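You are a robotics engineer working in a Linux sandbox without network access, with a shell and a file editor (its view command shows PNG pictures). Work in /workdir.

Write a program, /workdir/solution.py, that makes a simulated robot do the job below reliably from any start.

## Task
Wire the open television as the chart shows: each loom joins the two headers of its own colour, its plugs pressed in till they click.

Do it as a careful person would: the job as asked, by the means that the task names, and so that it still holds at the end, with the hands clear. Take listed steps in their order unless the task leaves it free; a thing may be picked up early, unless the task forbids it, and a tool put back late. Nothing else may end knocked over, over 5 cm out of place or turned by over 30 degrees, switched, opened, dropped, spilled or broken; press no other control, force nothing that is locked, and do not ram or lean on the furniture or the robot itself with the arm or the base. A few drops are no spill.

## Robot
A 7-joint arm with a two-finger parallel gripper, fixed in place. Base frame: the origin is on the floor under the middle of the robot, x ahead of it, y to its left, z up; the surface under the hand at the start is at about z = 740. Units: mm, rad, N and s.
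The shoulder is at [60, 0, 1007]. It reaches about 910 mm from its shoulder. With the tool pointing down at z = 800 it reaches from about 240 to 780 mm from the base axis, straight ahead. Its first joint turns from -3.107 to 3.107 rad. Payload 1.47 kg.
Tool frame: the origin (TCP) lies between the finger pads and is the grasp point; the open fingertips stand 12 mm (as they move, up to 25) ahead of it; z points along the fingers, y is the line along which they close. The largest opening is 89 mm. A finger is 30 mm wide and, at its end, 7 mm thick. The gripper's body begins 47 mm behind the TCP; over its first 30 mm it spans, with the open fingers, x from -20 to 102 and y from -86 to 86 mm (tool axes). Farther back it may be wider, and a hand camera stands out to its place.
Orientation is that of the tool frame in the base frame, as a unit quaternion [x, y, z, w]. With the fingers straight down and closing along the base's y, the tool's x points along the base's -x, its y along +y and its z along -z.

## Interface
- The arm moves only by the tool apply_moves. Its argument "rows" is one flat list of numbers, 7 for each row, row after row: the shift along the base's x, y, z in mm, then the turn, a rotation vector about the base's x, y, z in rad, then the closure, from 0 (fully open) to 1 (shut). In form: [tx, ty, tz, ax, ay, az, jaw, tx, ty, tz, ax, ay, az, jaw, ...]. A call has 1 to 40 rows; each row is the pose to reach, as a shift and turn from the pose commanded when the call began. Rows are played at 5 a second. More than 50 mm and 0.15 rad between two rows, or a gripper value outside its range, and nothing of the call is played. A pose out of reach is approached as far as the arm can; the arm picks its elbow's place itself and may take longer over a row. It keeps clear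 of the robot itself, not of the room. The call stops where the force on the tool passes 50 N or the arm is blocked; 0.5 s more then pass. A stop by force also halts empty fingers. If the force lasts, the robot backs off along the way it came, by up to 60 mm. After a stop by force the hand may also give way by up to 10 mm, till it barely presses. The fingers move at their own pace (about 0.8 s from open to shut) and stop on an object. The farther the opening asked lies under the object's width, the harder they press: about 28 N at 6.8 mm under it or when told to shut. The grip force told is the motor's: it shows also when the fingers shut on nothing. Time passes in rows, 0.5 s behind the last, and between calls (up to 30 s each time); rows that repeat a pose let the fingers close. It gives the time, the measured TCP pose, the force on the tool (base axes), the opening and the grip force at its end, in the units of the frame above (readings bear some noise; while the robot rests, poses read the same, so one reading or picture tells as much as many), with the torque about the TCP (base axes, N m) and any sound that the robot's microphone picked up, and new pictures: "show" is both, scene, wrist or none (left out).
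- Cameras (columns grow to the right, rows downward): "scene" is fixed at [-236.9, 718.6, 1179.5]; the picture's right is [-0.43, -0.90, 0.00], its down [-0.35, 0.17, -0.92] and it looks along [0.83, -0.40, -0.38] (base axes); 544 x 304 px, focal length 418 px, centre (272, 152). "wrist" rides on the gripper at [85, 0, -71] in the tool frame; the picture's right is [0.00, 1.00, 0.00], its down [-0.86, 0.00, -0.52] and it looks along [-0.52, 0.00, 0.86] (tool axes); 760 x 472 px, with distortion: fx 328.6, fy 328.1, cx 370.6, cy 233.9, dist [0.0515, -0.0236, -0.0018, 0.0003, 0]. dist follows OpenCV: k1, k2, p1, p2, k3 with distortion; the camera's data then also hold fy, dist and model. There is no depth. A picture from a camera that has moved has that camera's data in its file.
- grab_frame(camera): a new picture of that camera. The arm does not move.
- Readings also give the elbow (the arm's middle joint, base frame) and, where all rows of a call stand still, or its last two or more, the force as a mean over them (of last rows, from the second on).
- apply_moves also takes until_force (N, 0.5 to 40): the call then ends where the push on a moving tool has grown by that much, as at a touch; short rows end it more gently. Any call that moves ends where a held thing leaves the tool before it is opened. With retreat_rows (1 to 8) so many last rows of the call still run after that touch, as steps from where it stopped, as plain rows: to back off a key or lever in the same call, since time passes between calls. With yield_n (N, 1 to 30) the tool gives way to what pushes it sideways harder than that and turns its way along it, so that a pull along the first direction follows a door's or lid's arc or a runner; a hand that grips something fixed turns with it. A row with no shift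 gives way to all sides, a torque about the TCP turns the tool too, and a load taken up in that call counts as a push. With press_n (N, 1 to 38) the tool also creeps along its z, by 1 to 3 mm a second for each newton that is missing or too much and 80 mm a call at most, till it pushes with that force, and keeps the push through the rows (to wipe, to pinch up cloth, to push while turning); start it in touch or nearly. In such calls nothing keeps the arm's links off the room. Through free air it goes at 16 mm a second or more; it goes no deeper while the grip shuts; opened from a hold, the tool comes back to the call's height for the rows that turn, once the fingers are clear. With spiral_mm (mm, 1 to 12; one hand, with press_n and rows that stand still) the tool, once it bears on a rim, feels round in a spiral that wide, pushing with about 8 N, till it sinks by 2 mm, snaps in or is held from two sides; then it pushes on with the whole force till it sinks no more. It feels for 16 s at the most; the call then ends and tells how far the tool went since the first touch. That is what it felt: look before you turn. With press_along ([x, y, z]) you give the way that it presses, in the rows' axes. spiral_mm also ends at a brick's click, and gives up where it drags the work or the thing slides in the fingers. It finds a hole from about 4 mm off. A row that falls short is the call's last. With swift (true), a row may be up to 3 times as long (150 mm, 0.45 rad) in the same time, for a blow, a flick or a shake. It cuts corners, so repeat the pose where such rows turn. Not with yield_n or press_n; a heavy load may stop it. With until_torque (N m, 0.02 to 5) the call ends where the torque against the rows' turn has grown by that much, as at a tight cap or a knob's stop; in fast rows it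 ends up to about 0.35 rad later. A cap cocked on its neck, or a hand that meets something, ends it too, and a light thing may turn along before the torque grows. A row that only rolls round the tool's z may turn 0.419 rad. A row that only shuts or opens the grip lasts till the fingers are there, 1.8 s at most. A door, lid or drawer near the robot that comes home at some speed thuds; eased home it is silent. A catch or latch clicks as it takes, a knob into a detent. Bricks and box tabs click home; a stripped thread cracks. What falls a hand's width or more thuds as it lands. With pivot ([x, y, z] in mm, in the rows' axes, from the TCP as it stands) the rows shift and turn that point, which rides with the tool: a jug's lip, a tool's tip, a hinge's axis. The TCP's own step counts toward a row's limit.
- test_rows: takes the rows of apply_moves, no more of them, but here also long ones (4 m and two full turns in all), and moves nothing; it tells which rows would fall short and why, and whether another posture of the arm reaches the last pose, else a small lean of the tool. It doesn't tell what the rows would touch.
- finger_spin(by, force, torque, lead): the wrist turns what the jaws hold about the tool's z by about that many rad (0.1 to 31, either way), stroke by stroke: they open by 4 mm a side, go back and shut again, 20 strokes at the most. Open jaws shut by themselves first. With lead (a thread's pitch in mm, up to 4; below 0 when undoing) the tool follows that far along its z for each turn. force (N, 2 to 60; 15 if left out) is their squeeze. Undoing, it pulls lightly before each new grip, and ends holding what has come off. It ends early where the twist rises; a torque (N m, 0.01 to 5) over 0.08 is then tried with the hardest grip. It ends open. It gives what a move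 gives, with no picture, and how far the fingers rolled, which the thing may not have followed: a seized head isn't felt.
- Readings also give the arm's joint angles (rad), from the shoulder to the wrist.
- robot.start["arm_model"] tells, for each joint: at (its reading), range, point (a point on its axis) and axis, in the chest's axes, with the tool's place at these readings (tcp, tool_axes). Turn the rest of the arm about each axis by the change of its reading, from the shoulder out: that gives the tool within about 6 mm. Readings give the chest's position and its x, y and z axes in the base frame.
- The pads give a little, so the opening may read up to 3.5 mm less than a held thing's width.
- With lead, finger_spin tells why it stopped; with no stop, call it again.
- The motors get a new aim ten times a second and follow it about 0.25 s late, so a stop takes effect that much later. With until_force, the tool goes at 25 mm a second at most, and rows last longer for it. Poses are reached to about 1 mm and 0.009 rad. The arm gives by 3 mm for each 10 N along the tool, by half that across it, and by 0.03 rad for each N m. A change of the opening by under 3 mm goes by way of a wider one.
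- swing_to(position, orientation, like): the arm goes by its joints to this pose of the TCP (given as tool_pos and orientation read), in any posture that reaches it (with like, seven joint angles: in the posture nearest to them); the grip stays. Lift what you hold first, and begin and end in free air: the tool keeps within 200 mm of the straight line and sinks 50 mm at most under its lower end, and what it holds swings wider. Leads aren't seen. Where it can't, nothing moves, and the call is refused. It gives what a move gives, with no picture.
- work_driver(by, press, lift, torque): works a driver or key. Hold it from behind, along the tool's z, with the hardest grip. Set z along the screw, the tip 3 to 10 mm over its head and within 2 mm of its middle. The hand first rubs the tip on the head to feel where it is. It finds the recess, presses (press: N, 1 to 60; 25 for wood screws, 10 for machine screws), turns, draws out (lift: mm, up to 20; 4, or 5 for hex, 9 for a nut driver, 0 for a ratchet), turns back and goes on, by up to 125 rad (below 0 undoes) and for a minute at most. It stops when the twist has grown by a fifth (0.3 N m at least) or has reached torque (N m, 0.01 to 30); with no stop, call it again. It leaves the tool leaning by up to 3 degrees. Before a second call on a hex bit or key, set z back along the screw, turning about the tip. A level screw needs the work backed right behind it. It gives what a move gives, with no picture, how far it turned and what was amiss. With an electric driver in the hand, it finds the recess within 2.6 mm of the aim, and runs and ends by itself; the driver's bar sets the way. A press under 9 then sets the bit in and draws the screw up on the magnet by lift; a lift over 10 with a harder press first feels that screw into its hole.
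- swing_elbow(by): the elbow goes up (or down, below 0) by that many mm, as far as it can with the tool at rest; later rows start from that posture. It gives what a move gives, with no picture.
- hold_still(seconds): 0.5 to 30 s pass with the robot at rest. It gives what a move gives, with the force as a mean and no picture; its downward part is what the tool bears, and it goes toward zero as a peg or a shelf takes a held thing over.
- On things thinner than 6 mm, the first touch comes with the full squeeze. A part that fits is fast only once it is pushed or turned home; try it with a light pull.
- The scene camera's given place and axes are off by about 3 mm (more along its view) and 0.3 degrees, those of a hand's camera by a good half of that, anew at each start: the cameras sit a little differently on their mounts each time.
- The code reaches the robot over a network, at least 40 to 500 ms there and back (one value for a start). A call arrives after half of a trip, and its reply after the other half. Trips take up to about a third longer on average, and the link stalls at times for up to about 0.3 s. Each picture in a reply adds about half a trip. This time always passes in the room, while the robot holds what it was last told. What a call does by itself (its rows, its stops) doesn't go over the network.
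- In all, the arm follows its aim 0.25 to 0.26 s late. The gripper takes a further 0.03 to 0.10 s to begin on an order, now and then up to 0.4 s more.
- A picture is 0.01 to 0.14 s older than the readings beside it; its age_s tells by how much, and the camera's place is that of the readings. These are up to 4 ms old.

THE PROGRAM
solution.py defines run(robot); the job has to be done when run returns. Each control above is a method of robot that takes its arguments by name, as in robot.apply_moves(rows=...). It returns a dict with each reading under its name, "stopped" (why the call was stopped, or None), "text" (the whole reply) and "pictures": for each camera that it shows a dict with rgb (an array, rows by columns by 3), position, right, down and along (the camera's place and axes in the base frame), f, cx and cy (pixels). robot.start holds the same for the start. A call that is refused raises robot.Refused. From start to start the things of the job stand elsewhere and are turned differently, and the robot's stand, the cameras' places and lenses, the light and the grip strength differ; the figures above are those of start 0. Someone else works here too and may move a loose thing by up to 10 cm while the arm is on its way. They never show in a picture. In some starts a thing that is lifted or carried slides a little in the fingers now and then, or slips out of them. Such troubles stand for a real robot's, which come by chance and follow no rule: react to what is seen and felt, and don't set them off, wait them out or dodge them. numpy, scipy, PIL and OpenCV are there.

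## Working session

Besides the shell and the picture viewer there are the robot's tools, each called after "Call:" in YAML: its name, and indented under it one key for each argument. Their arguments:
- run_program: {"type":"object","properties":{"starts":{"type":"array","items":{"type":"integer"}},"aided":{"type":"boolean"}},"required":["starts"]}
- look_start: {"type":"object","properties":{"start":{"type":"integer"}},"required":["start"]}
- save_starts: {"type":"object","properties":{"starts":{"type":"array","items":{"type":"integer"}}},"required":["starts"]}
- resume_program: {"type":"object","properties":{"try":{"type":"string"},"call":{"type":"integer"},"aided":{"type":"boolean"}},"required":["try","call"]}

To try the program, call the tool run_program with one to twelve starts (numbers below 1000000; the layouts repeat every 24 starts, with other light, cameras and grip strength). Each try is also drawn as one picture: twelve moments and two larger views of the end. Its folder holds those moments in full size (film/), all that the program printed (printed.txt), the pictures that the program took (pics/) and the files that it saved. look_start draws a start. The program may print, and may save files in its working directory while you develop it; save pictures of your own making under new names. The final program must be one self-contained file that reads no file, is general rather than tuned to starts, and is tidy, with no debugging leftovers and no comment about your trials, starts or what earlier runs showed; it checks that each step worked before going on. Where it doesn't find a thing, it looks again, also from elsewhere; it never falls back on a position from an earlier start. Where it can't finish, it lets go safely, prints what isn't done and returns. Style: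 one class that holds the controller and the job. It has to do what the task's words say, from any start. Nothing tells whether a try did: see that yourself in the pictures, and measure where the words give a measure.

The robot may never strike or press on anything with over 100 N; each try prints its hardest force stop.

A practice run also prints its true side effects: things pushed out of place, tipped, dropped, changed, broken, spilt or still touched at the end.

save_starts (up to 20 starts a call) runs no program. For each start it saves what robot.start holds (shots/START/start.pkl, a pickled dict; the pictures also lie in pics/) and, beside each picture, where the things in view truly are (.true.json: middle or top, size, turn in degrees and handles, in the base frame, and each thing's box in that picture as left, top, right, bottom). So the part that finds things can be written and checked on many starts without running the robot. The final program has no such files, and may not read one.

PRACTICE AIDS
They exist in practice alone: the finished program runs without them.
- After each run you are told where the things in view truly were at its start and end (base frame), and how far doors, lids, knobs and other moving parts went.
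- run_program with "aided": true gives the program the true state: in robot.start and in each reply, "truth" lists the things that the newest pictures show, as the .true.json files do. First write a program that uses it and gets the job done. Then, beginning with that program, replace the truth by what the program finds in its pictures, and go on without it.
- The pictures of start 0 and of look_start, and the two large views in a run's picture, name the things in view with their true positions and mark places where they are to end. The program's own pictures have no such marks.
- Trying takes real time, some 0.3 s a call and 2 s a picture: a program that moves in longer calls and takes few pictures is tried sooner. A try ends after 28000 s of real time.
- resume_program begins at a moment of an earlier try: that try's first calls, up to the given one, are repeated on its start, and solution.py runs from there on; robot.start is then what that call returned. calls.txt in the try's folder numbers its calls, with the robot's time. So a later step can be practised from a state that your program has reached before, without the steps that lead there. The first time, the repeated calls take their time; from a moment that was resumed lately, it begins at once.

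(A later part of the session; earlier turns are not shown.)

View /workdir/v/a.png

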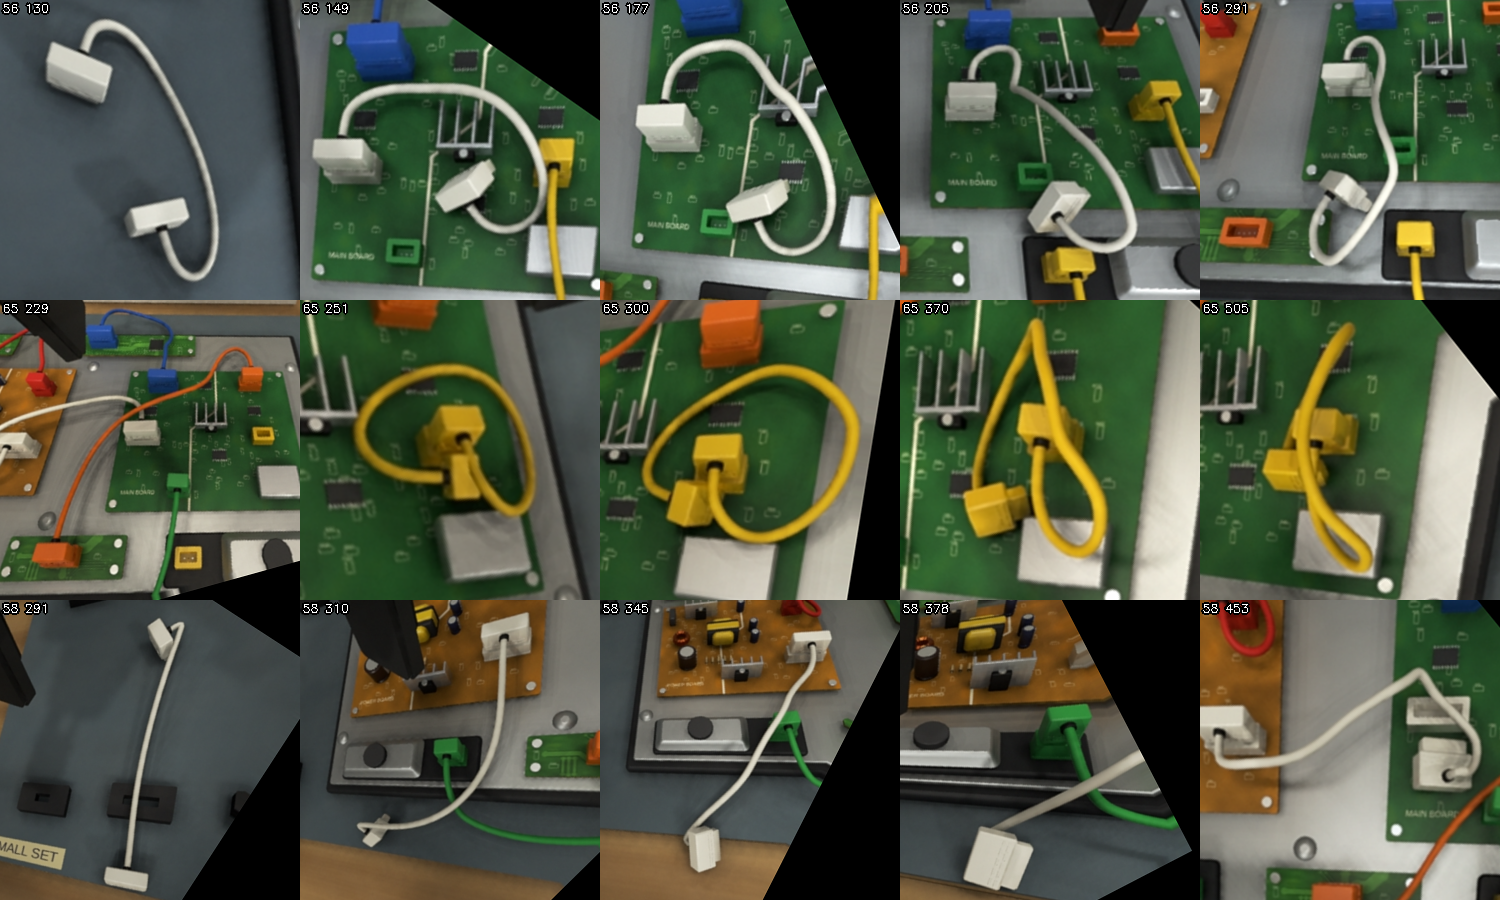

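```bash
cd /workdir && wc -l src/*.py && cat src/10_head.py src/20_geom.py src/25_hand.py
```

```text
   77 src/10_head.py
  109 src/20_geom.py
   43 src/25_hand.py
  125 src/30_pic.py
  118 src/35_colour.py
  121 src/40_plug.py
  114 src/45_lead.py
   51 src/50_grip.py
   62 src/55_rod.py
  263 src/60_ctrl.py
  102 src/65_know.py
  207 src/70_plan.py
  167 src/75_act.py
   73 src/80_job.py
    3 src/99_run.py
 1635 total
"""Wire the open television: plug each loom into the two headers of its own colour.

Lengths are in mm, angles in rad and poses are 4 x 4 matrices. Once the television is found, all is
told in the bench frame: its origin is on the table under the middle of the set, x runs along the
set's long side, y points to the chart and z up. In a plug's frame x runs along its width, the lead
leaves along y and the nose points along -z.
"""
import itertools
from collections import Counter
from types import SimpleNamespace

import cv2
import numpy as np
from scipy import ndimage
from scipy.optimize import least_squares
from scipy.spatial import cKDTree
from scipy.spatial.transform import Rotation

# The parts.
WIDTH = {"yellow": 14, "blue": 24, "white": 24, "orange": 18, "green": 14, "red": 14}
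HEADERS = {
    "yellow": ((135, -12), (78, -94)),
    "blue": ((-12, 92), (52, 38)),
    "white": ((-52, -22), (40, -12)),
    "orange": ((130, 40), (0, -92)),
    "green": ((70, -52), (-78, -92)),
    "red": ((-140, 92), (-52, 34)),
}
LENGTH = {"yellow": 202, "blue": 191, "white": 191, "orange": 272, "green": 252, "red": 202}
# For each colour: four hues in degrees between which it fades in and out, and its least saturation.
HUES = {"yellow": (35, 41, 56, 66, 0.55), "blue": (202, 212, 232, 245, 0.46), "orange": (8, 14, 24, 29, 0.6),
        "green": (105, 118, 145, 165, 0.35), "red": (-25, -10, 7, 13, 0.47)}
MAT_COLOUR, STEEL_WARMTH = np.array([0.39, 0.45, 0.51]), -0.075
LEAD_RADIUS, LEAD_STEP, LEAD_ROOT = 1.8, 4.0, np.array([0.0, 4.5, 6.0])
PLUG_WEIGHT, LEAD_WEIGHT = 2e-4, 5e-7  # of a plug and of 1 mm of lead, over the lead's bending stiffness
BODY = np.array([0.0, 0.0, 3.0])
TABLE_Z, MAT_Z, BOARD_Z, RIM_Z, SEAT_Z = 740.0, 7.0, 24.0, 33.0, 37.0
MAT, PLATE = (-450, 450, -160, 160), (-190, 190, -118, 118)
SET_CORNERS = ((-150, 150), (-100, 100), (RIM_Z,))
GREEN_BOARDS = ((20, 165, -66, 59), (-170, -100, 77, 107), (-52, 80, 77, 107), (-38, 38, -104, -80))
POWER_BOARD = (-166, -32, -55, 61)
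TRANSFORMER, LABEL = (-126, -98, -6, 20), (-442, -358, -158, -136)
MAT_PARTS = (
    (*MAT, MAT_Z), *((x - 22, x + 22, side * y - 14, side * y + 14, 15) for side in (1, -1)
                     for x, y in ((-390, 104), (-320, 99), (-250, 99), (250, 104), (320, 129), (390, 139))),
)
SET_PARTS = (
    (*PLATE, 20), (*POWER_BOARD, BOARD_Z), *((*board, BOARD_Z) for board in GREEN_BOARDS),
    (*TRANSFORMER, 40), (-146, -114, 35, 48, 40), (-116, -84, -44, -32, 40), (-150, -134, -29, -13, 40),
    (-162, -153, 30, 46, 34), (-156, -140, 1, 17, 31), (-98, -90, 39, 47, 34), (-90, -82, -3, 19, 34),
    (81, 107, -7, 18, 31), (128, 158, -59, -37, 31),
    (-168, -62, -109, -78, 24), (-163, -103, -105, -83, 31), (-139, -124, -101, -85, 37),
    (62, 168, -109, -78, 24), (103, 163, -105, -83, 31), (124, 139, -101, -85, 37),
    *((x - WIDTH[colour] / 2 - 1.5, x + WIDTH[colour] / 2 + 1.5, y - 6, y + 6, RIM_Z)
      for colour in HEADERS for x, y in HEADERS[colour]),
)
# The table, the chart that leans on it and the wall behind, in the table's own frame.
TABLE, WALL_Y = (-488, 488, -233, 233), 250.0
CHART_HALF, CHART_FOOT, CHART_SLOPE, CHART_TOP = 207.0, 169.0, 4.5, 330.0
# Where looms are sought: at the table's ends, then all over it from nearer.
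ZONES = ((-480, -190, -200, 200), (190, 480, -200, 200), (-220, 220, -230, 0), (-220, 220, 0, 200),
         *((*xs, *ys) for xs in ((-490, -200), (200, 490)) for ys in ((-230, 10), (10, 250))),
         (0, 190, -110, 110), (-190, 0, -110, 110))
RELIEF_HALF, PATTERN_PATCH = (700, 400), ((0, 0, BOARD_Z), 190, 125, 0.5)

# The robot.
SHOULDER = np.array([60.0, 0.0, 1007.0])
UPPER_ARM, FOREARM, WRIST_OFFSET, HAND_LENGTH = 297.7, 351.2, 76.0, 247.0
REACH = 643.0
TIP, STAND_OFF, HOVER = 25.0, 40.0, 40.0
FULL_OPENING = 89.0
TOUCH, TUG, PRESS = 3.5, 3.5, 21.0
TIME_LIMIT = 3000.0
DOWN = np.diag([1.0, -1.0, -1.0])
UP = np.array([0.0, 0.0, 1.0])


# ---------------------------------------------------------------------------------------- geometry

def unit(v):
    return v / np.maximum(np.linalg.norm(v, axis=-1, keepdims=True), 1e-9)


def dot(a, b):
    return (a * b).sum(-1)


def wrap(angle):
    return (angle + np.pi) % (2 * np.pi) - np.pi


def ramp(x, zero, one):
    return np.clip((x - zero) / (one - zero), 0, 1)


def grid(*axes):
    """All combinations of the values given, one in each row."""
    return np.stack(np.meshgrid(*axes, indexing="ij"), -1).reshape(-1, len(axes)).astype(float)


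def rings(radii, count):
    """The level shift of zero, then so many shifts round each circle."""
    radius, angle = grid(radii, np.arange(count) * 2 * np.pi / count).T
    return np.vstack([np.zeros(3), np.column_stack([radius * np.cos(angle), radius * np.sin(angle), 0 * angle])])


def rot(vector):
    vector = np.asarray(vector, float)
    return Rotation.from_rotvec(vector.reshape(-1, 3)).as_matrix().reshape(vector.shape + (3,))


def about(axis, angle):
    return rot(np.multiply.outer(angle, np.eye(3)["xyz".index(axis)]))


def rotvec(matrix):
    return Rotation.from_matrix(matrix.reshape(-1, 3, 3)).as_rotvec().reshape(matrix.shape[:-1])


def pose(turn=None, place=(0, 0, 0)):
    turn = np.eye(3) if turn is None else turn
    place = np.asarray(place, float)
    out = np.zeros(np.broadcast_shapes(turn.shape[:-2], place.shape[:-1]) + (4, 4))
    out[..., :3, :3], out[..., :3, 3], out[..., 3, 3] = turn, place, 1
    return out


def inverse(frame):
    return np.linalg.inv(frame)


def carry(frame, points):
    """Points given in a frame (or in each of many), told in the frame's parent."""
    points = np.asarray(points, float)
    place = frame[..., None, :3, 3] if points.ndim > 1 else frame[..., :3, 3]
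    return points @ np.swapaxes(frame[..., :3, :3], -1, -2) + place


def shifted(frame, shift):
    return pose(place=shift) @ frame


def apart(frame, other):
    return np.linalg.norm(frame[..., :3, 3] - other[..., :3, 3], axis=-1)


def askew(frame, other):
    return np.linalg.norm(rotvec(frame[..., :3, :3] @ np.swapaxes(other[..., :3, :3], -1, -2)), axis=-1)


def lean_of(tool):
    return np.arccos(np.clip(-tool[..., 2, 2], -1, 1))


def lean_and_heading(tool):
    """A tool's turn as a lean (rotation vector) that follows a turn about the vertical."""
    lean = unit(np.cross(-UP, tool[..., :3, 2])) * lean_of(tool)[..., None]
    level = rot(-lean) @ tool[..., :3, :3]
    return lean, np.arctan2(level[..., 1, 0], level[..., 0, 0])


def tool_turn(lean, heading):
    return rot(lean) @ about("z", heading) @ DOWN


def inside(points, box, margin=0.0):
    x, y = points[..., 0], points[..., 1]
    return (x > box[0] - margin) & (x < box[1] + margin) & (y > box[2] - margin) & (y < box[3] + margin)


def arm_posture(tool, shoulder):
    """With the elbow up: the distance from the shoulder to the wrist, and the last joint's angle."""
    along = tool[..., :3, 2]
    flange = tool[..., :3, 3] - HAND_LENGTH * along - shoulder
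    forearm = flange
    for _ in range(3):
        offset = unit(forearm - dot(forearm, along)[..., None] * along)
        wrist = flange - WRIST_OFFSET * offset
        span, out = np.linalg.norm(wrist, axis=-1, keepdims=True), unit(wrist)
        run = (span ** 2 + FOREARM ** 2 - UPPER_ARM ** 2) / (2 * span)
        rise = np.sqrt(np.maximum(FOREARM ** 2 - run ** 2, 0))
        forearm = run * out - rise * unit(UP - out[..., 2:] * out)
    across = tool[..., :3, 0]
    return span[..., 0], np.arctan2(dot(np.cross(offset, across), along), dot(offset, across))


def finger_sections(opening):
    """One finger as boxes in the tool frame: half width in x, then the spans in y and in z."""
    tip = np.interp(opening, (24, 40, 60, FULL_OPENING), (TIP, 24.0, 20.7, 12.3))
    pad = opening / 2
    return ((15, pad, pad + 7, tip - 21, tip), (15, pad, pad + 13, tip - 43, tip - 21),
            (19, pad, pad + 18, tip - 60, tip - 43), (19, pad, pad + 36, tip - 75, tip - 60))


def hand_points(opening):
    """Points on the underside of the fingers, the gripper's body and the camera (tool frame)."""
    parts = []
    for index, (half, inner, outer, _, front) in enumerate(finger_sections(opening)):
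        across = np.linspace(-half, half, 3 if index else 11)
        parts += [grid(across, (-outer, outer) if index else (-outer, -inner, inner, outer), (front,))]
    parts += [grid((-20, 20), (-opening / 2 - 45, opening / 2 + 45), (-47,)),
              grid((-42, 42), (-70, 70), (-80, -150)), grid((-60, 60), (-60, 60), (-250,)),
              grid((65, 102), (-25, 25), (-52,)), grid((116,), (-25, 25), (-80, -105))]
    return np.vstack(parts)


def fixed_relief(mat, table, margin):
    """The heights of the fixed things in cells of 1 mm, with a margin round the chart and the wall."""
    cells = level_patch((0, 0, 0), *RELIEF_HALF, 1)
    relief = np.zeros(cells.shape[:2], np.float32)
    for parts, places in ((MAT_PARTS, carry(inverse(mat), cells)), (SET_PARTS, cells)):
        for *box, height in parts:
            relief = np.maximum(relief, height * inside(places, box))
    x, y, _ = np.moveaxis(carry(inverse(table), cells), 2, 0)
    chart = np.clip((y + margin / 2 - CHART_FOOT) * CHART_SLOPE, 0, CHART_TOP) * (abs(x) < CHART_HALF + margin)
    return np.maximum(relief, np.where(y + margin > WALL_Y, 1000, chart)).astype(np.float32)


def height_at(relief, points):
    cell = np.clip(np.rint(points[..., :2]).astype(int) + RELIEF_HALF, 0, 2 * np.array(RELIEF_HALF))
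    return relief[cell[..., 1], cell[..., 0]]


def clearance(relief, tools, points):
    """For each tool pose, how high the lowest of the given tool points stands over the relief."""
    placed = carry(tools, points)
    return (placed[..., 2] - height_at(relief, placed)).min(-1)
```

```bash
cd /workdir && cat src/50_grip.py src/55_rod.py src/70_plan.py
```

```text
# ------------------------------------------------------------------------------------------- holds

def seat_pose(colour, header, way):
    """The pose of a plug that is home in a header, its lead toward the chart (way 0) or away (way 1)."""
    return pose(about("z", np.pi * way), (*HEADERS[colour][header], SEAT_Z))


def heading_of(plug):
    """The turn about the vertical that a plug would have if it were stood up the shortest way."""
    return np.arctan2(plug[..., 1, 0] - plug[..., 0, 1], plug[..., 0, 0] + plug[..., 1, 1])


def plug_points(colour, plug):
    return carry(plug, grid(np.linspace(-0.5, 0.5, 7) * WIDTH[colour], (-4.5, 0, 4.5), (-8, -4, 3, 10)))


def width_grips():
    """Ways to hold a plug by its narrow sides: the tool's pose in the plug's frame, and a cost for each."""
    side, pitch, shift, depth = grid((1, -1), np.radians(np.arange(-45, 46, 7.5)), np.arange(-9, 10, 3),
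                                     (1, 3, 5.5)).T
    grips = (pose(about("x", pitch) @ about("z", side * np.pi / 2) @ DOWN, BODY)
             @ pose(place=np.column_stack([-shift, 0 * shift, depth - TIP])))
    face = carry(inverse(grips), BODY + grid((0,), np.linspace(-4, 4, 5), np.linspace(-6.5, 6.5, 14)))
    held = ((abs(face[..., 0]) < 13) & (face[..., 2] < TIP)).mean(1)
    cost = 10 * np.maximum(0.7 - held, 0) + (shift / 9) ** 2 + 0.1 * abs(depth - 3)
    return grips, cost


def lead_picks(point, run):
    """Tool poses that pinch a lead at a point, and a cost for each."""
    across = unit(np.cross(run, UP))
    side, roll, pitch, depth = grid((0, np.pi), np.arange(-0.75, 0.8, 0.25), (-0.6, -0.3, 0, 0.3, 0.6), (1, 3, 5)).T
    turns = np.column_stack([run, across, np.cross(run, across)]) @ about("x", roll) @ about("y", pitch)
    picks = pose(turns @ about("z", side), point) @ pose(place=np.outer(depth - TIP, UP))
    return picks, 2 * ramp(depth, 4, 1) + abs(pitch)


def plug_gap(colour, place, points):
    """How far, seen from above, the points lie from a plug that stands square at a place."""
    return np.linalg.norm(np.maximum(abs(points[..., :2] - place) - (WIDTH[colour] / 2, 4.5), 0), axis=-1)


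def finger_gap(tools, inner, opening, points):
    """For each tool pose, how far the points stay off the fingers as these come down and close in."""
    points = points[np.linalg.norm(points - carry(tools, (0, 0, TIP)).mean(0), axis=1) < 65]
    if not len(points):
        return np.full(len(tools), 50.0)
    local = (points - tools[:, None, :3, 3]).astype(np.float32) @ tools[:, :3, :3].astype(np.float32)
    x, y, z = abs(local[..., 0]), abs(local[..., 1]), local[..., 2]
    return np.min([np.maximum(np.maximum(x - half, z - front), np.maximum(inner / 2 - y, y - outer)).min(1)
                   for half, _, outer, _, front in finger_sections(opening)[:3]], 0)


# ------------------------------------------------------------------------------- how a lead bends

def rest_shape(loom, plug):
    """A loom as a flat chain of links from one of its plugs to the other, in the first one's frame."""
    first, last = loom.ends
    joints = np.vstack([carry(first, [LEAD_ROOT * UP, LEAD_ROOT]), loom.lead[2:-2:3],
                        carry(last, [LEAD_ROOT, LEAD_ROOT * UP])])
    frame = plug[:3, :3] if plug[2, 2] < -0.5 else about("z", heading_of(plug))
    links = np.diff(joints[::1 if plug is first else -1], axis=0) @ frame
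    links[0] = (0, LEAD_ROOT[1], 0)
    return unit(links * (1, 1, 0)) * np.linalg.norm(links, axis=1, keepdims=True)


def bend(links, pulls=None, ways=None):
    """Shapes of a loom held at its first plug: in each the lead's points, the far plug and the strain.

    The far plug is either pulled (by forces told in its own weight) or led along ways of poses.
    """
    count, lengths = len(links), np.linalg.norm(links, axis=1)
    supple = np.r_[0, lengths[1:-1], 0]
    give = (supple[1:] + supple[:-1]) / 2
    differ = np.diff(np.eye(count), axis=0)
    free = slice(1, None if ways is None else -1)
    ease = np.zeros((count, count))
    ease[free, free] = np.linalg.inv((differ.T / give @ differ + 0.007 * np.eye(count))[free, free])
    far_plug = about("z", np.arctan2(links[-1, 1], links[-1, 0]) + np.pi / 2)
    turns = np.tile(np.eye(3), (len(pulls if ways is None else ways), count, 1, 1))
    for index in range(30 if ways is None else ways.shape[1]):
        if ways is not None:
            turns[:, -1] = ways[:, index, :3, :3] @ far_plug.T
        bent = dot(turns, links[:, None])
        kinks = rotvec(turns[:, 1:] @ np.swapaxes(turns[:, :-1], -1, -2))
        torques = -differ.T / give @ kinks
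        if ways is None:
            forces = pulls[:, None] * (PLUG_WEIGHT + LEAD_WEIGHT * np.cumsum(supple[::-1])[::-1, None] * UP)
        else:
            miss = ways[:, index, :3, 3] - (bent + np.cross(ease @ torques, bent)).sum(1)
            spread = np.swapaxes(bent, 1, 2) @ ease @ bent
            yielding = (np.einsum("nii", spread)[:, None, None] + 100) * np.eye(3) - spread
            forces = np.swapaxes(np.linalg.solve(yielding, miss[..., None]), 1, 2)
        steps = ease @ (torques + np.cross(bent, forces))
        turns = rot(steps / np.maximum(abs(steps).max((1, 2), keepdims=True) / 0.3, 1)) @ turns
    joints = np.cumsum(dot(turns, links[:, None]), 1)
    marks = np.interp(np.arange(LEAD_STEP, supple.sum() + 1, LEAD_STEP), np.cumsum(supple[:-1]), np.arange(count - 1))
    leads = np.maximum(1 - abs(marks[:, None] - np.arange(count)), 0) @ joints
    return leads, pose(turns[:, -1] @ far_plug, joints[:, -1]), dot(kinks, kinks) @ (1 / give)


def hanging_arc(links, pull=(0, 0, 0)):
    """Where the held plug is, seen from the far one, as that goes from lying under a pull to hanging."""
    borne = np.linspace(0, 1, 13)[:, None] ** 2
    return -bend(links, pulls=(1 - borne) * pull - borne * UP)[1][:, :3, 3]


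def swing(anchor, start, goal, shares):
    """Places on a raised way from start to goal that goes round the seated plug rather than over it."""
    first, last = (complex(*(place - anchor)[:2]) for place in (start, goal))
    way = 0.9 * first * (last / (0.9 * first)) ** shares
    return np.column_stack([anchor[0] + way.real, np.minimum(anchor[1] + way.imag, max(start[1], 115)),
                            SEAT_Z + HOVER + 20 * np.sin(np.pi * shares)])

    # ----------------------------------------------------------------------------------- planning

    def posture_cost(self, tools):
        """How awkward the tool poses are for the arm; infinite where it can't take them."""
        span, joint = arm_posture(tools, self.shoulder)
        lean = lean_of(tools)
        cost = 4 * lean ** 2 + 0.8 * lean + 5 * ramp(abs(joint), 2.8, 3.1) + 3 * ramp(span, REACH - 12, REACH)
        return np.where(self.reachable(tools) & (lean < 1), cost, np.inf)

    def pick_cost(self, tools, width, opening, hard, soft):
        """How risky it is to come down to each tool pose and shut the fingers on a thing so wide."""
        room = np.min([finger_gap(tools, opening, opening, hard)]
                      + [clearance(self.relief, tools, hand_points(gap)) for gap in np.arange(opening, width - 1, -12)], 0)
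        cost = (self.posture_cost(tools) + 3 * ramp(room, 3.5, 0.5) + 4 * (finger_gap(tools, 0, opening, hard) < 0)
                + 4 * ramp(finger_gap(tools, width, opening, soft), 3.5, -3))
        for missed in self.missed_picks:
            cost += 1.5 * (apart(tools, missed) < 25) + 3 * (apart(tools, missed) < 5)
        return np.where((room > 0.5) & self.reachable(tools @ pose(place=(0, 0, -STAND_OFF))), cost, np.inf)

    def best_picks(self, colour, plug, grips):
        """For each grip: the best tool pose to take the plug with it, the opening for it and the cost.

        A finger that comes down on the plug's own lead topples the plug, so it rather comes down beyond it.
        """
        width, lead, obstacles = WIDTH[colour], self.looms[colour].lead, self.obstacles(colour, plug)
        picks, openings, costs = plug @ grips, np.zeros(len(grips)), np.full(len(grips), np.inf)
        skews = np.roll(rings((0.16, 0.32), 4), 1, axis=1)
        for skew, wider in [(skew, 0) for skew in skews] + [(skews[0], 9), (skews[0], 18)]:
            angle = np.linalg.norm(skew)
            opening = width + 7 + 12 * angle + wider
            tools = plug @ pose(rot(skew), BODY) @ pose(place=-BODY) @ grips
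            cost = (self.pick_cost(tools, width, opening, *obstacles) + 1.5 * width * angle ** 2 + 2 * angle + wider / 20
                    + 4 * ramp(finger_gap(tools, opening, opening, lead), 3, -2)
                    + 2 * ramp(finger_gap(tools, width, opening, lead), 3, -2))
            better = cost < costs
            picks[better], openings[better], costs[better] = tools[better], opening, cost[better]
        return picks, openings, costs

    def seating_cost(self, colour, plug, seat, grips):
        """For each grip, how awkward it is to press the plug home with it."""
        tools, opening = seat @ grips, WIDTH[colour] + 7
        hard, soft = self.obstacles(colour, plug)
        room = np.minimum(clearance(self.relief, tools, hand_points(opening)) - 1.5,
                          finger_gap(tools, opening, opening, hard))
        cost = (self.posture_cost(tools) + np.maximum(2 - room, 0) * 1.5
                + ramp(finger_gap(tools, WIDTH[colour], opening, soft), 2, -4)
                + 2.5 * sum(np.allclose(seat, missed) for missed in self.missed_seats))
        return np.where((room > -2) & self.reachable(shifted(tools, 20 * UP)), cost, np.inf)

    def against_chart(self, leads):
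        return ramp(carry(inverse(self.table), leads)[..., 1].max(1), CHART_FOOT - 25, CHART_FOOT + 20)

    def landing_cost(self, colour, leads, places):
        """How hard it will be to see and take a plug, with its lead, at each place where it may be laid."""
        around = places[:, None] + rings((10, 20, 30), 12)
        height, on_table = height_at(self.relief, around), carry(inverse(self.table), around)
        trouble = (2.5 * (height > BOARD_Z + 1) + 4 * (height > RIM_Z) + 10 * (height > 45)
                   + 3 * (height > np.percentile(height, 25, axis=1, keepdims=True) + 9)
                   + 20 * ~inside(on_table, TABLE, -20) + 5 * (on_table[..., 1] > CHART_FOOT - 50)
                   + 5 * sum(plug_gap(colour, place, around) < 8 for place in HEADERS[colour]))
        trouble += {"green": 3 * sum(inside(around, board) for board in GREEN_BOARDS), "white": 2 * (height == 20),
                    "orange": 2 * inside(around, POWER_BOARD)}.get(colour, 0)
        trouble += 4 * (np.linalg.norm((around[:, :, None] - leads[:, None, :-11])[..., :2], axis=3).min(2) < 8)
        cost = (3 * self.against_chart(leads)
                + 1.5 * sum(np.linalg.norm((places - bad)[:, :2], axis=1) < 25 for bad in self.bad_places))
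        for other in set(self.looms) - {colour}:
            near = cKDTree(self.loom_points(other)[:, :2])
            trouble += 5 * (near.query(around[..., :2])[0] < 8)
            cost += (near.query(leads[..., :2])[0].min(1) < 8) * (0.3 if len(self.seated[other]) == 2 else 2)
        tools = pose(about("z", np.arange(around.shape[1])) @ DOWN, around * (1, 1, 0) + 80 * UP)
        return cost + (trouble + 5 * ~self.reachable(tools)).mean(1)

    def layings(self, colour, links, held):
        """Ways for a loom to lie, each under its own pull, with one plug standing at the given pose."""
        pulls = rings((0.15, 0.35, 0.6), 8)
        leads, plugs, _ = bend(links, pulls=np.vstack([pulls, pulls - 0.1 * UP]))
        leads = carry(held, leads[:len(pulls)] + LEAD_ROOT * UP)
        plugs, sagged = held @ plugs[:len(pulls)], plugs[len(pulls):]
        plugs[:, 2, 3] = height_at(self.ground, plugs[:, :3, 3]) + 10
        tilts = sagged[:, 2, :2] / sagged[:, 2, 3:] * (held - plugs)[:, 2, 3:] / (0.35, 0.6)
        costs = (self.landing_cost(colour, leads, plugs[:, :3, 3]) + np.minimum(dot(tilts, tilts), 4)
                 + 4 * dot(pulls, pulls) + apart(plugs, plugs[0]) / 150)
        return [SimpleNamespace(pull=pull, lead=lead, plug=plug, cost=cost)
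                for pull, lead, plug, cost in zip(pulls, leads, plugs, costs)]

    def routes(self, colour, links, anchor, start, seat):
        """The turns that take a loom's second plug to its seat, and how awkwardly the lead lies after each."""
        turns = wrap(heading_of(seat) - heading_of(start)) + 2 * np.pi * np.arange(-1, 2)
        shares = ramp(np.arange(40), 3, 25)
        places = swing(anchor[:3, 3], start[:3, 3], seat[:3, 3], shares)
        places[28:, 2] = SEAT_Z
        leads, _, strain = bend(links, ways=inverse(anchor) @ pose(about("z", heading_of(start) + np.outer(turns, shares)),
                                                                   places))
        costs = 8 * strain + abs(leads[..., 2]).max(1) / 30 + 0.12 * turns ** 2
        leads = carry(anchor, leads + LEAD_ROOT * UP)
        for other, header in itertools.product(WIDTH, (0, 1)):
            gap = plug_gap(other, HEADERS[other][header], leads[:, 8:-8] if other == colour else leads).min(1)
            taken = header in self.seated[other] or np.allclose(HEADERS[other][header], anchor[:2, 3])
            costs += ramp(gap, 8, 0) if taken else 7 * ramp(gap, 26, 2) ** 2
        return turns, leads, costs + 2 * self.against_chart(leads)

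    def plan_seating(self, colour):
        """The cheapest way to take one of a loom's loose plugs and press it into a free header."""
        loom, anchor = self.looms[colour], next(iter(self.seated[colour].values()), None)
        grips, grip_costs = width_grips()
        best = SimpleNamespace(cost=np.inf, risk=np.inf)
        for plug in loom.plugs:
            picks, openings, risks = self.best_picks(colour, plug, grips)
            links = rest_shape(loom, plug if anchor is None else loom.ends[0])
            for header, way in itertools.product({0, 1} - set(self.seated[colour]), (0, 1)):
                seat = seat_pose(colour, header, way)
                costs = grip_costs + risks + self.seating_cost(colour, plug, seat, grips)
                turns = self.turn_between(picks, seat @ grips, arm_posture(picks, self.shoulder)[1])
                if anchor is None:
                    laying = min(self.layings(colour, links, seat), key=lambda one: one.cost)
                    toppled = sum(ramp(far[2, 2], 0.85, 0.2) for far in loom.plugs if far is not plug)
                    costs += laying.cost + 6 * toppled + 0.1 * abs(turns) + min(
                        self.routes(colour, links, seat, laying.plug, seat_pose(colour, 1 - header, last))[2].min()
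                        for last in (0, 1))
                else:
                    windings, leads, route_costs = self.routes(colour, links, anchor, plug, seat)
                    route = abs(turns[:, None] - windings).argmin(1)
                    costs += route_costs[route]
                    laying = SimpleNamespace(lead=leads[route[costs.argmin()]])
                index = costs.argmin()
                if costs[index] < best.cost:
                    best = SimpleNamespace(colour=colour, plug=plug, width=WIDTH[colour], pick=picks[index],
                                           opening=openings[index], grip=grips[index], links=links, header=header,
                                           goal=seat, laying=laying, cost=costs[index], tether=LENGTH[colour],
                                           risk=(grip_costs + risks)[index])
        return best

    def plan_shifting(self, colour):
        """The cheapest way to take a loom by its lead, near a loose plug, in order to lay it out better."""
        loom, anchored = self.looms[colour], len(self.seated[colour])
        hard = np.vstack(self.obstacles(colour))
        best = SimpleNamespace(risk=np.inf)
        for end, index, opening in itertools.product(range(anchored, 2), range(4, len(loom.lead) - 14, 2), (16, 11)):
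            plug, (lead, support) = loom.ends[end], (part[::1 - 2 * end] for part in (loom.lead, loom.support))
            picks, risks = lead_picks(lead[index - 2:index + 3].mean(0), unit(lead[index + 3] - lead[index - 3]))
            grips = inverse(plug) @ picks
            soft = np.vstack([hard, lead[:index - 4], lead[index + 5:]])
            risks += (self.pick_cost(picks, 2 * LEAD_RADIUS, opening, hard, soft) + index / 4 + (opening < 16)
                      + 6 * ramp(support[index - 3:index + 4].mean(), 0.5, 0) + 4 * ramp(lean_of(grips), 0.5, 2.2))
            if risks.min() < best.risk and well_seen(support)[index]:
                best = SimpleNamespace(colour=colour, plug=plug, width=2 * LEAD_RADIUS, pick=picks[risks.argmin()],
                                       opening=opening, grip=grips[risks.argmin()], header=None, risk=risks.min(),
                                       links=rest_shape(loom, loom.ends[0] if anchored else plug),
                                       tether=LENGTH[colour] - LEAD_STEP * index)
        return best

    def plan_rest(self, plan):
        """Choose a clear place where the held plug is set down, as upright as the grip allows."""
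        colour = plan.colour
        if self.seated[colour]:
            layings = self.layings(colour, plan.links, self.looms[colour].ends[0])
            goals = np.array([laying.plug for laying in layings])
            costs = np.array([laying.cost for laying in layings])
        else:
            x, y, heading = grid((-380, -320, -260, 260, 320, 380), (-50, 0, 50), np.arange(8) * np.pi / 4).T
            goals = pose(about("z", heading), np.column_stack([x, y, 0 * x + MAT_Z + 10]))
            lead, far, _ = bend(plan.links, pulls=np.zeros((1, 3)))
            leads, plugs = carry(goals, lead[0] + LEAD_ROOT * UP), goals @ far
            layings = [SimpleNamespace(pull=np.zeros(3), lead=lead, plug=plug) for lead, plug in zip(leads, plugs)]
            costs = sum(self.landing_cost(colour, leads, ends[:, :3, 3]) for ends in (goals, plugs))
        index, swivel, most = grid(range(len(goals)), (0, -0.7, 0.7), (0.8, 0.4, 0)).T
        index, tilt = index.astype(int), np.maximum(lean_of(plan.grip) - most, 0)
        goals = goals[index] @ pose(about("z", swivel))
        lean = lean_and_heading(goals @ plan.grip)[0]
        goals[:, :3, :3] = rot(-unit(lean) * tilt[:, None]) @ goals[:, :3, :3]
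        room = np.minimum(clearance(self.relief, goals @ plan.grip, hand_points(plan.width + 7)) - 1,
                          clearance(self.relief, goals, plug_corners(colour)))
        goals[:, 2, 3] += 1 - room
        tools = goals @ plan.grip
        costs = (costs[index] + np.minimum(self.posture_cost(tools), 50) + 7 * tilt + abs(swivel)
                 + np.maximum(-room - 5, 0) / 4 + apart(tools, self.tool) / 300
                 + 0.4 * self.turn_between(self.tool, tools, self.wrist_now()) ** 2)
        if self.seated[colour]:
            costs += np.maximum(self.span(plan, tools) - self.leash(plan), 0)
        plan.goal, plan.laying = goals[costs.argmin()], layings[index[costs.argmin()]]

    def span(self, plan, tools):
        """How far the fingertips are from the loom's seated plug."""
        return np.linalg.norm(carry(tools, (0, 0, TIP)) - self.looms[plan.colour].ends[0][:3, 3], axis=-1)

    def leash(self, plan):
        """How far from the seated plug the fingertips may go with the lead still slack."""
        return max(self.span(plan, plan.pick) + 4, 0.75 * plan.tether - 10)

    def side_approach(self, plan):
        """The level shift from which the plug is best slid over its header, so as to push leads off it."""
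        colour, seat = plan.colour, shifted(plan.goal, 8 * UP)
        hard, soft = self.obstacles(colour, plan.plug)
        nose = grid(np.linspace(-0.5, 0.5, 7) * (plan.width - 2), (-3, 3), (-10,))

        def cost(offset):
            plugs = shifted(seat, np.outer(np.linspace(1, 0, 9), offset))
            gaps = plug_gap(colour, plugs[:, None, :2, 3], soft).min(1, initial=99)
            room = min(clearance(self.relief, plugs, nose).min(),
                       plug_gap(colour, plugs[:-1, None, :2, 3], hard).min(initial=99) - 1,
                       finger_gap(plugs @ plan.grip, plan.width, plan.width, hard).min())
            length = np.linalg.norm(offset)
            return (6 * ramp(gaps[0], 3.5 + length / 6, 0.5) + length * (1 + 3 * (gaps < 2).mean()) / 40 + 9 * (room < 0.5)
                    + sum(ramp(np.linalg.norm(unit(offset) - unit(side)), 1.2, 0) for side in self.missed_sides))

        return min(rings((12, 18, 24, 32), 16), key=cost)
```

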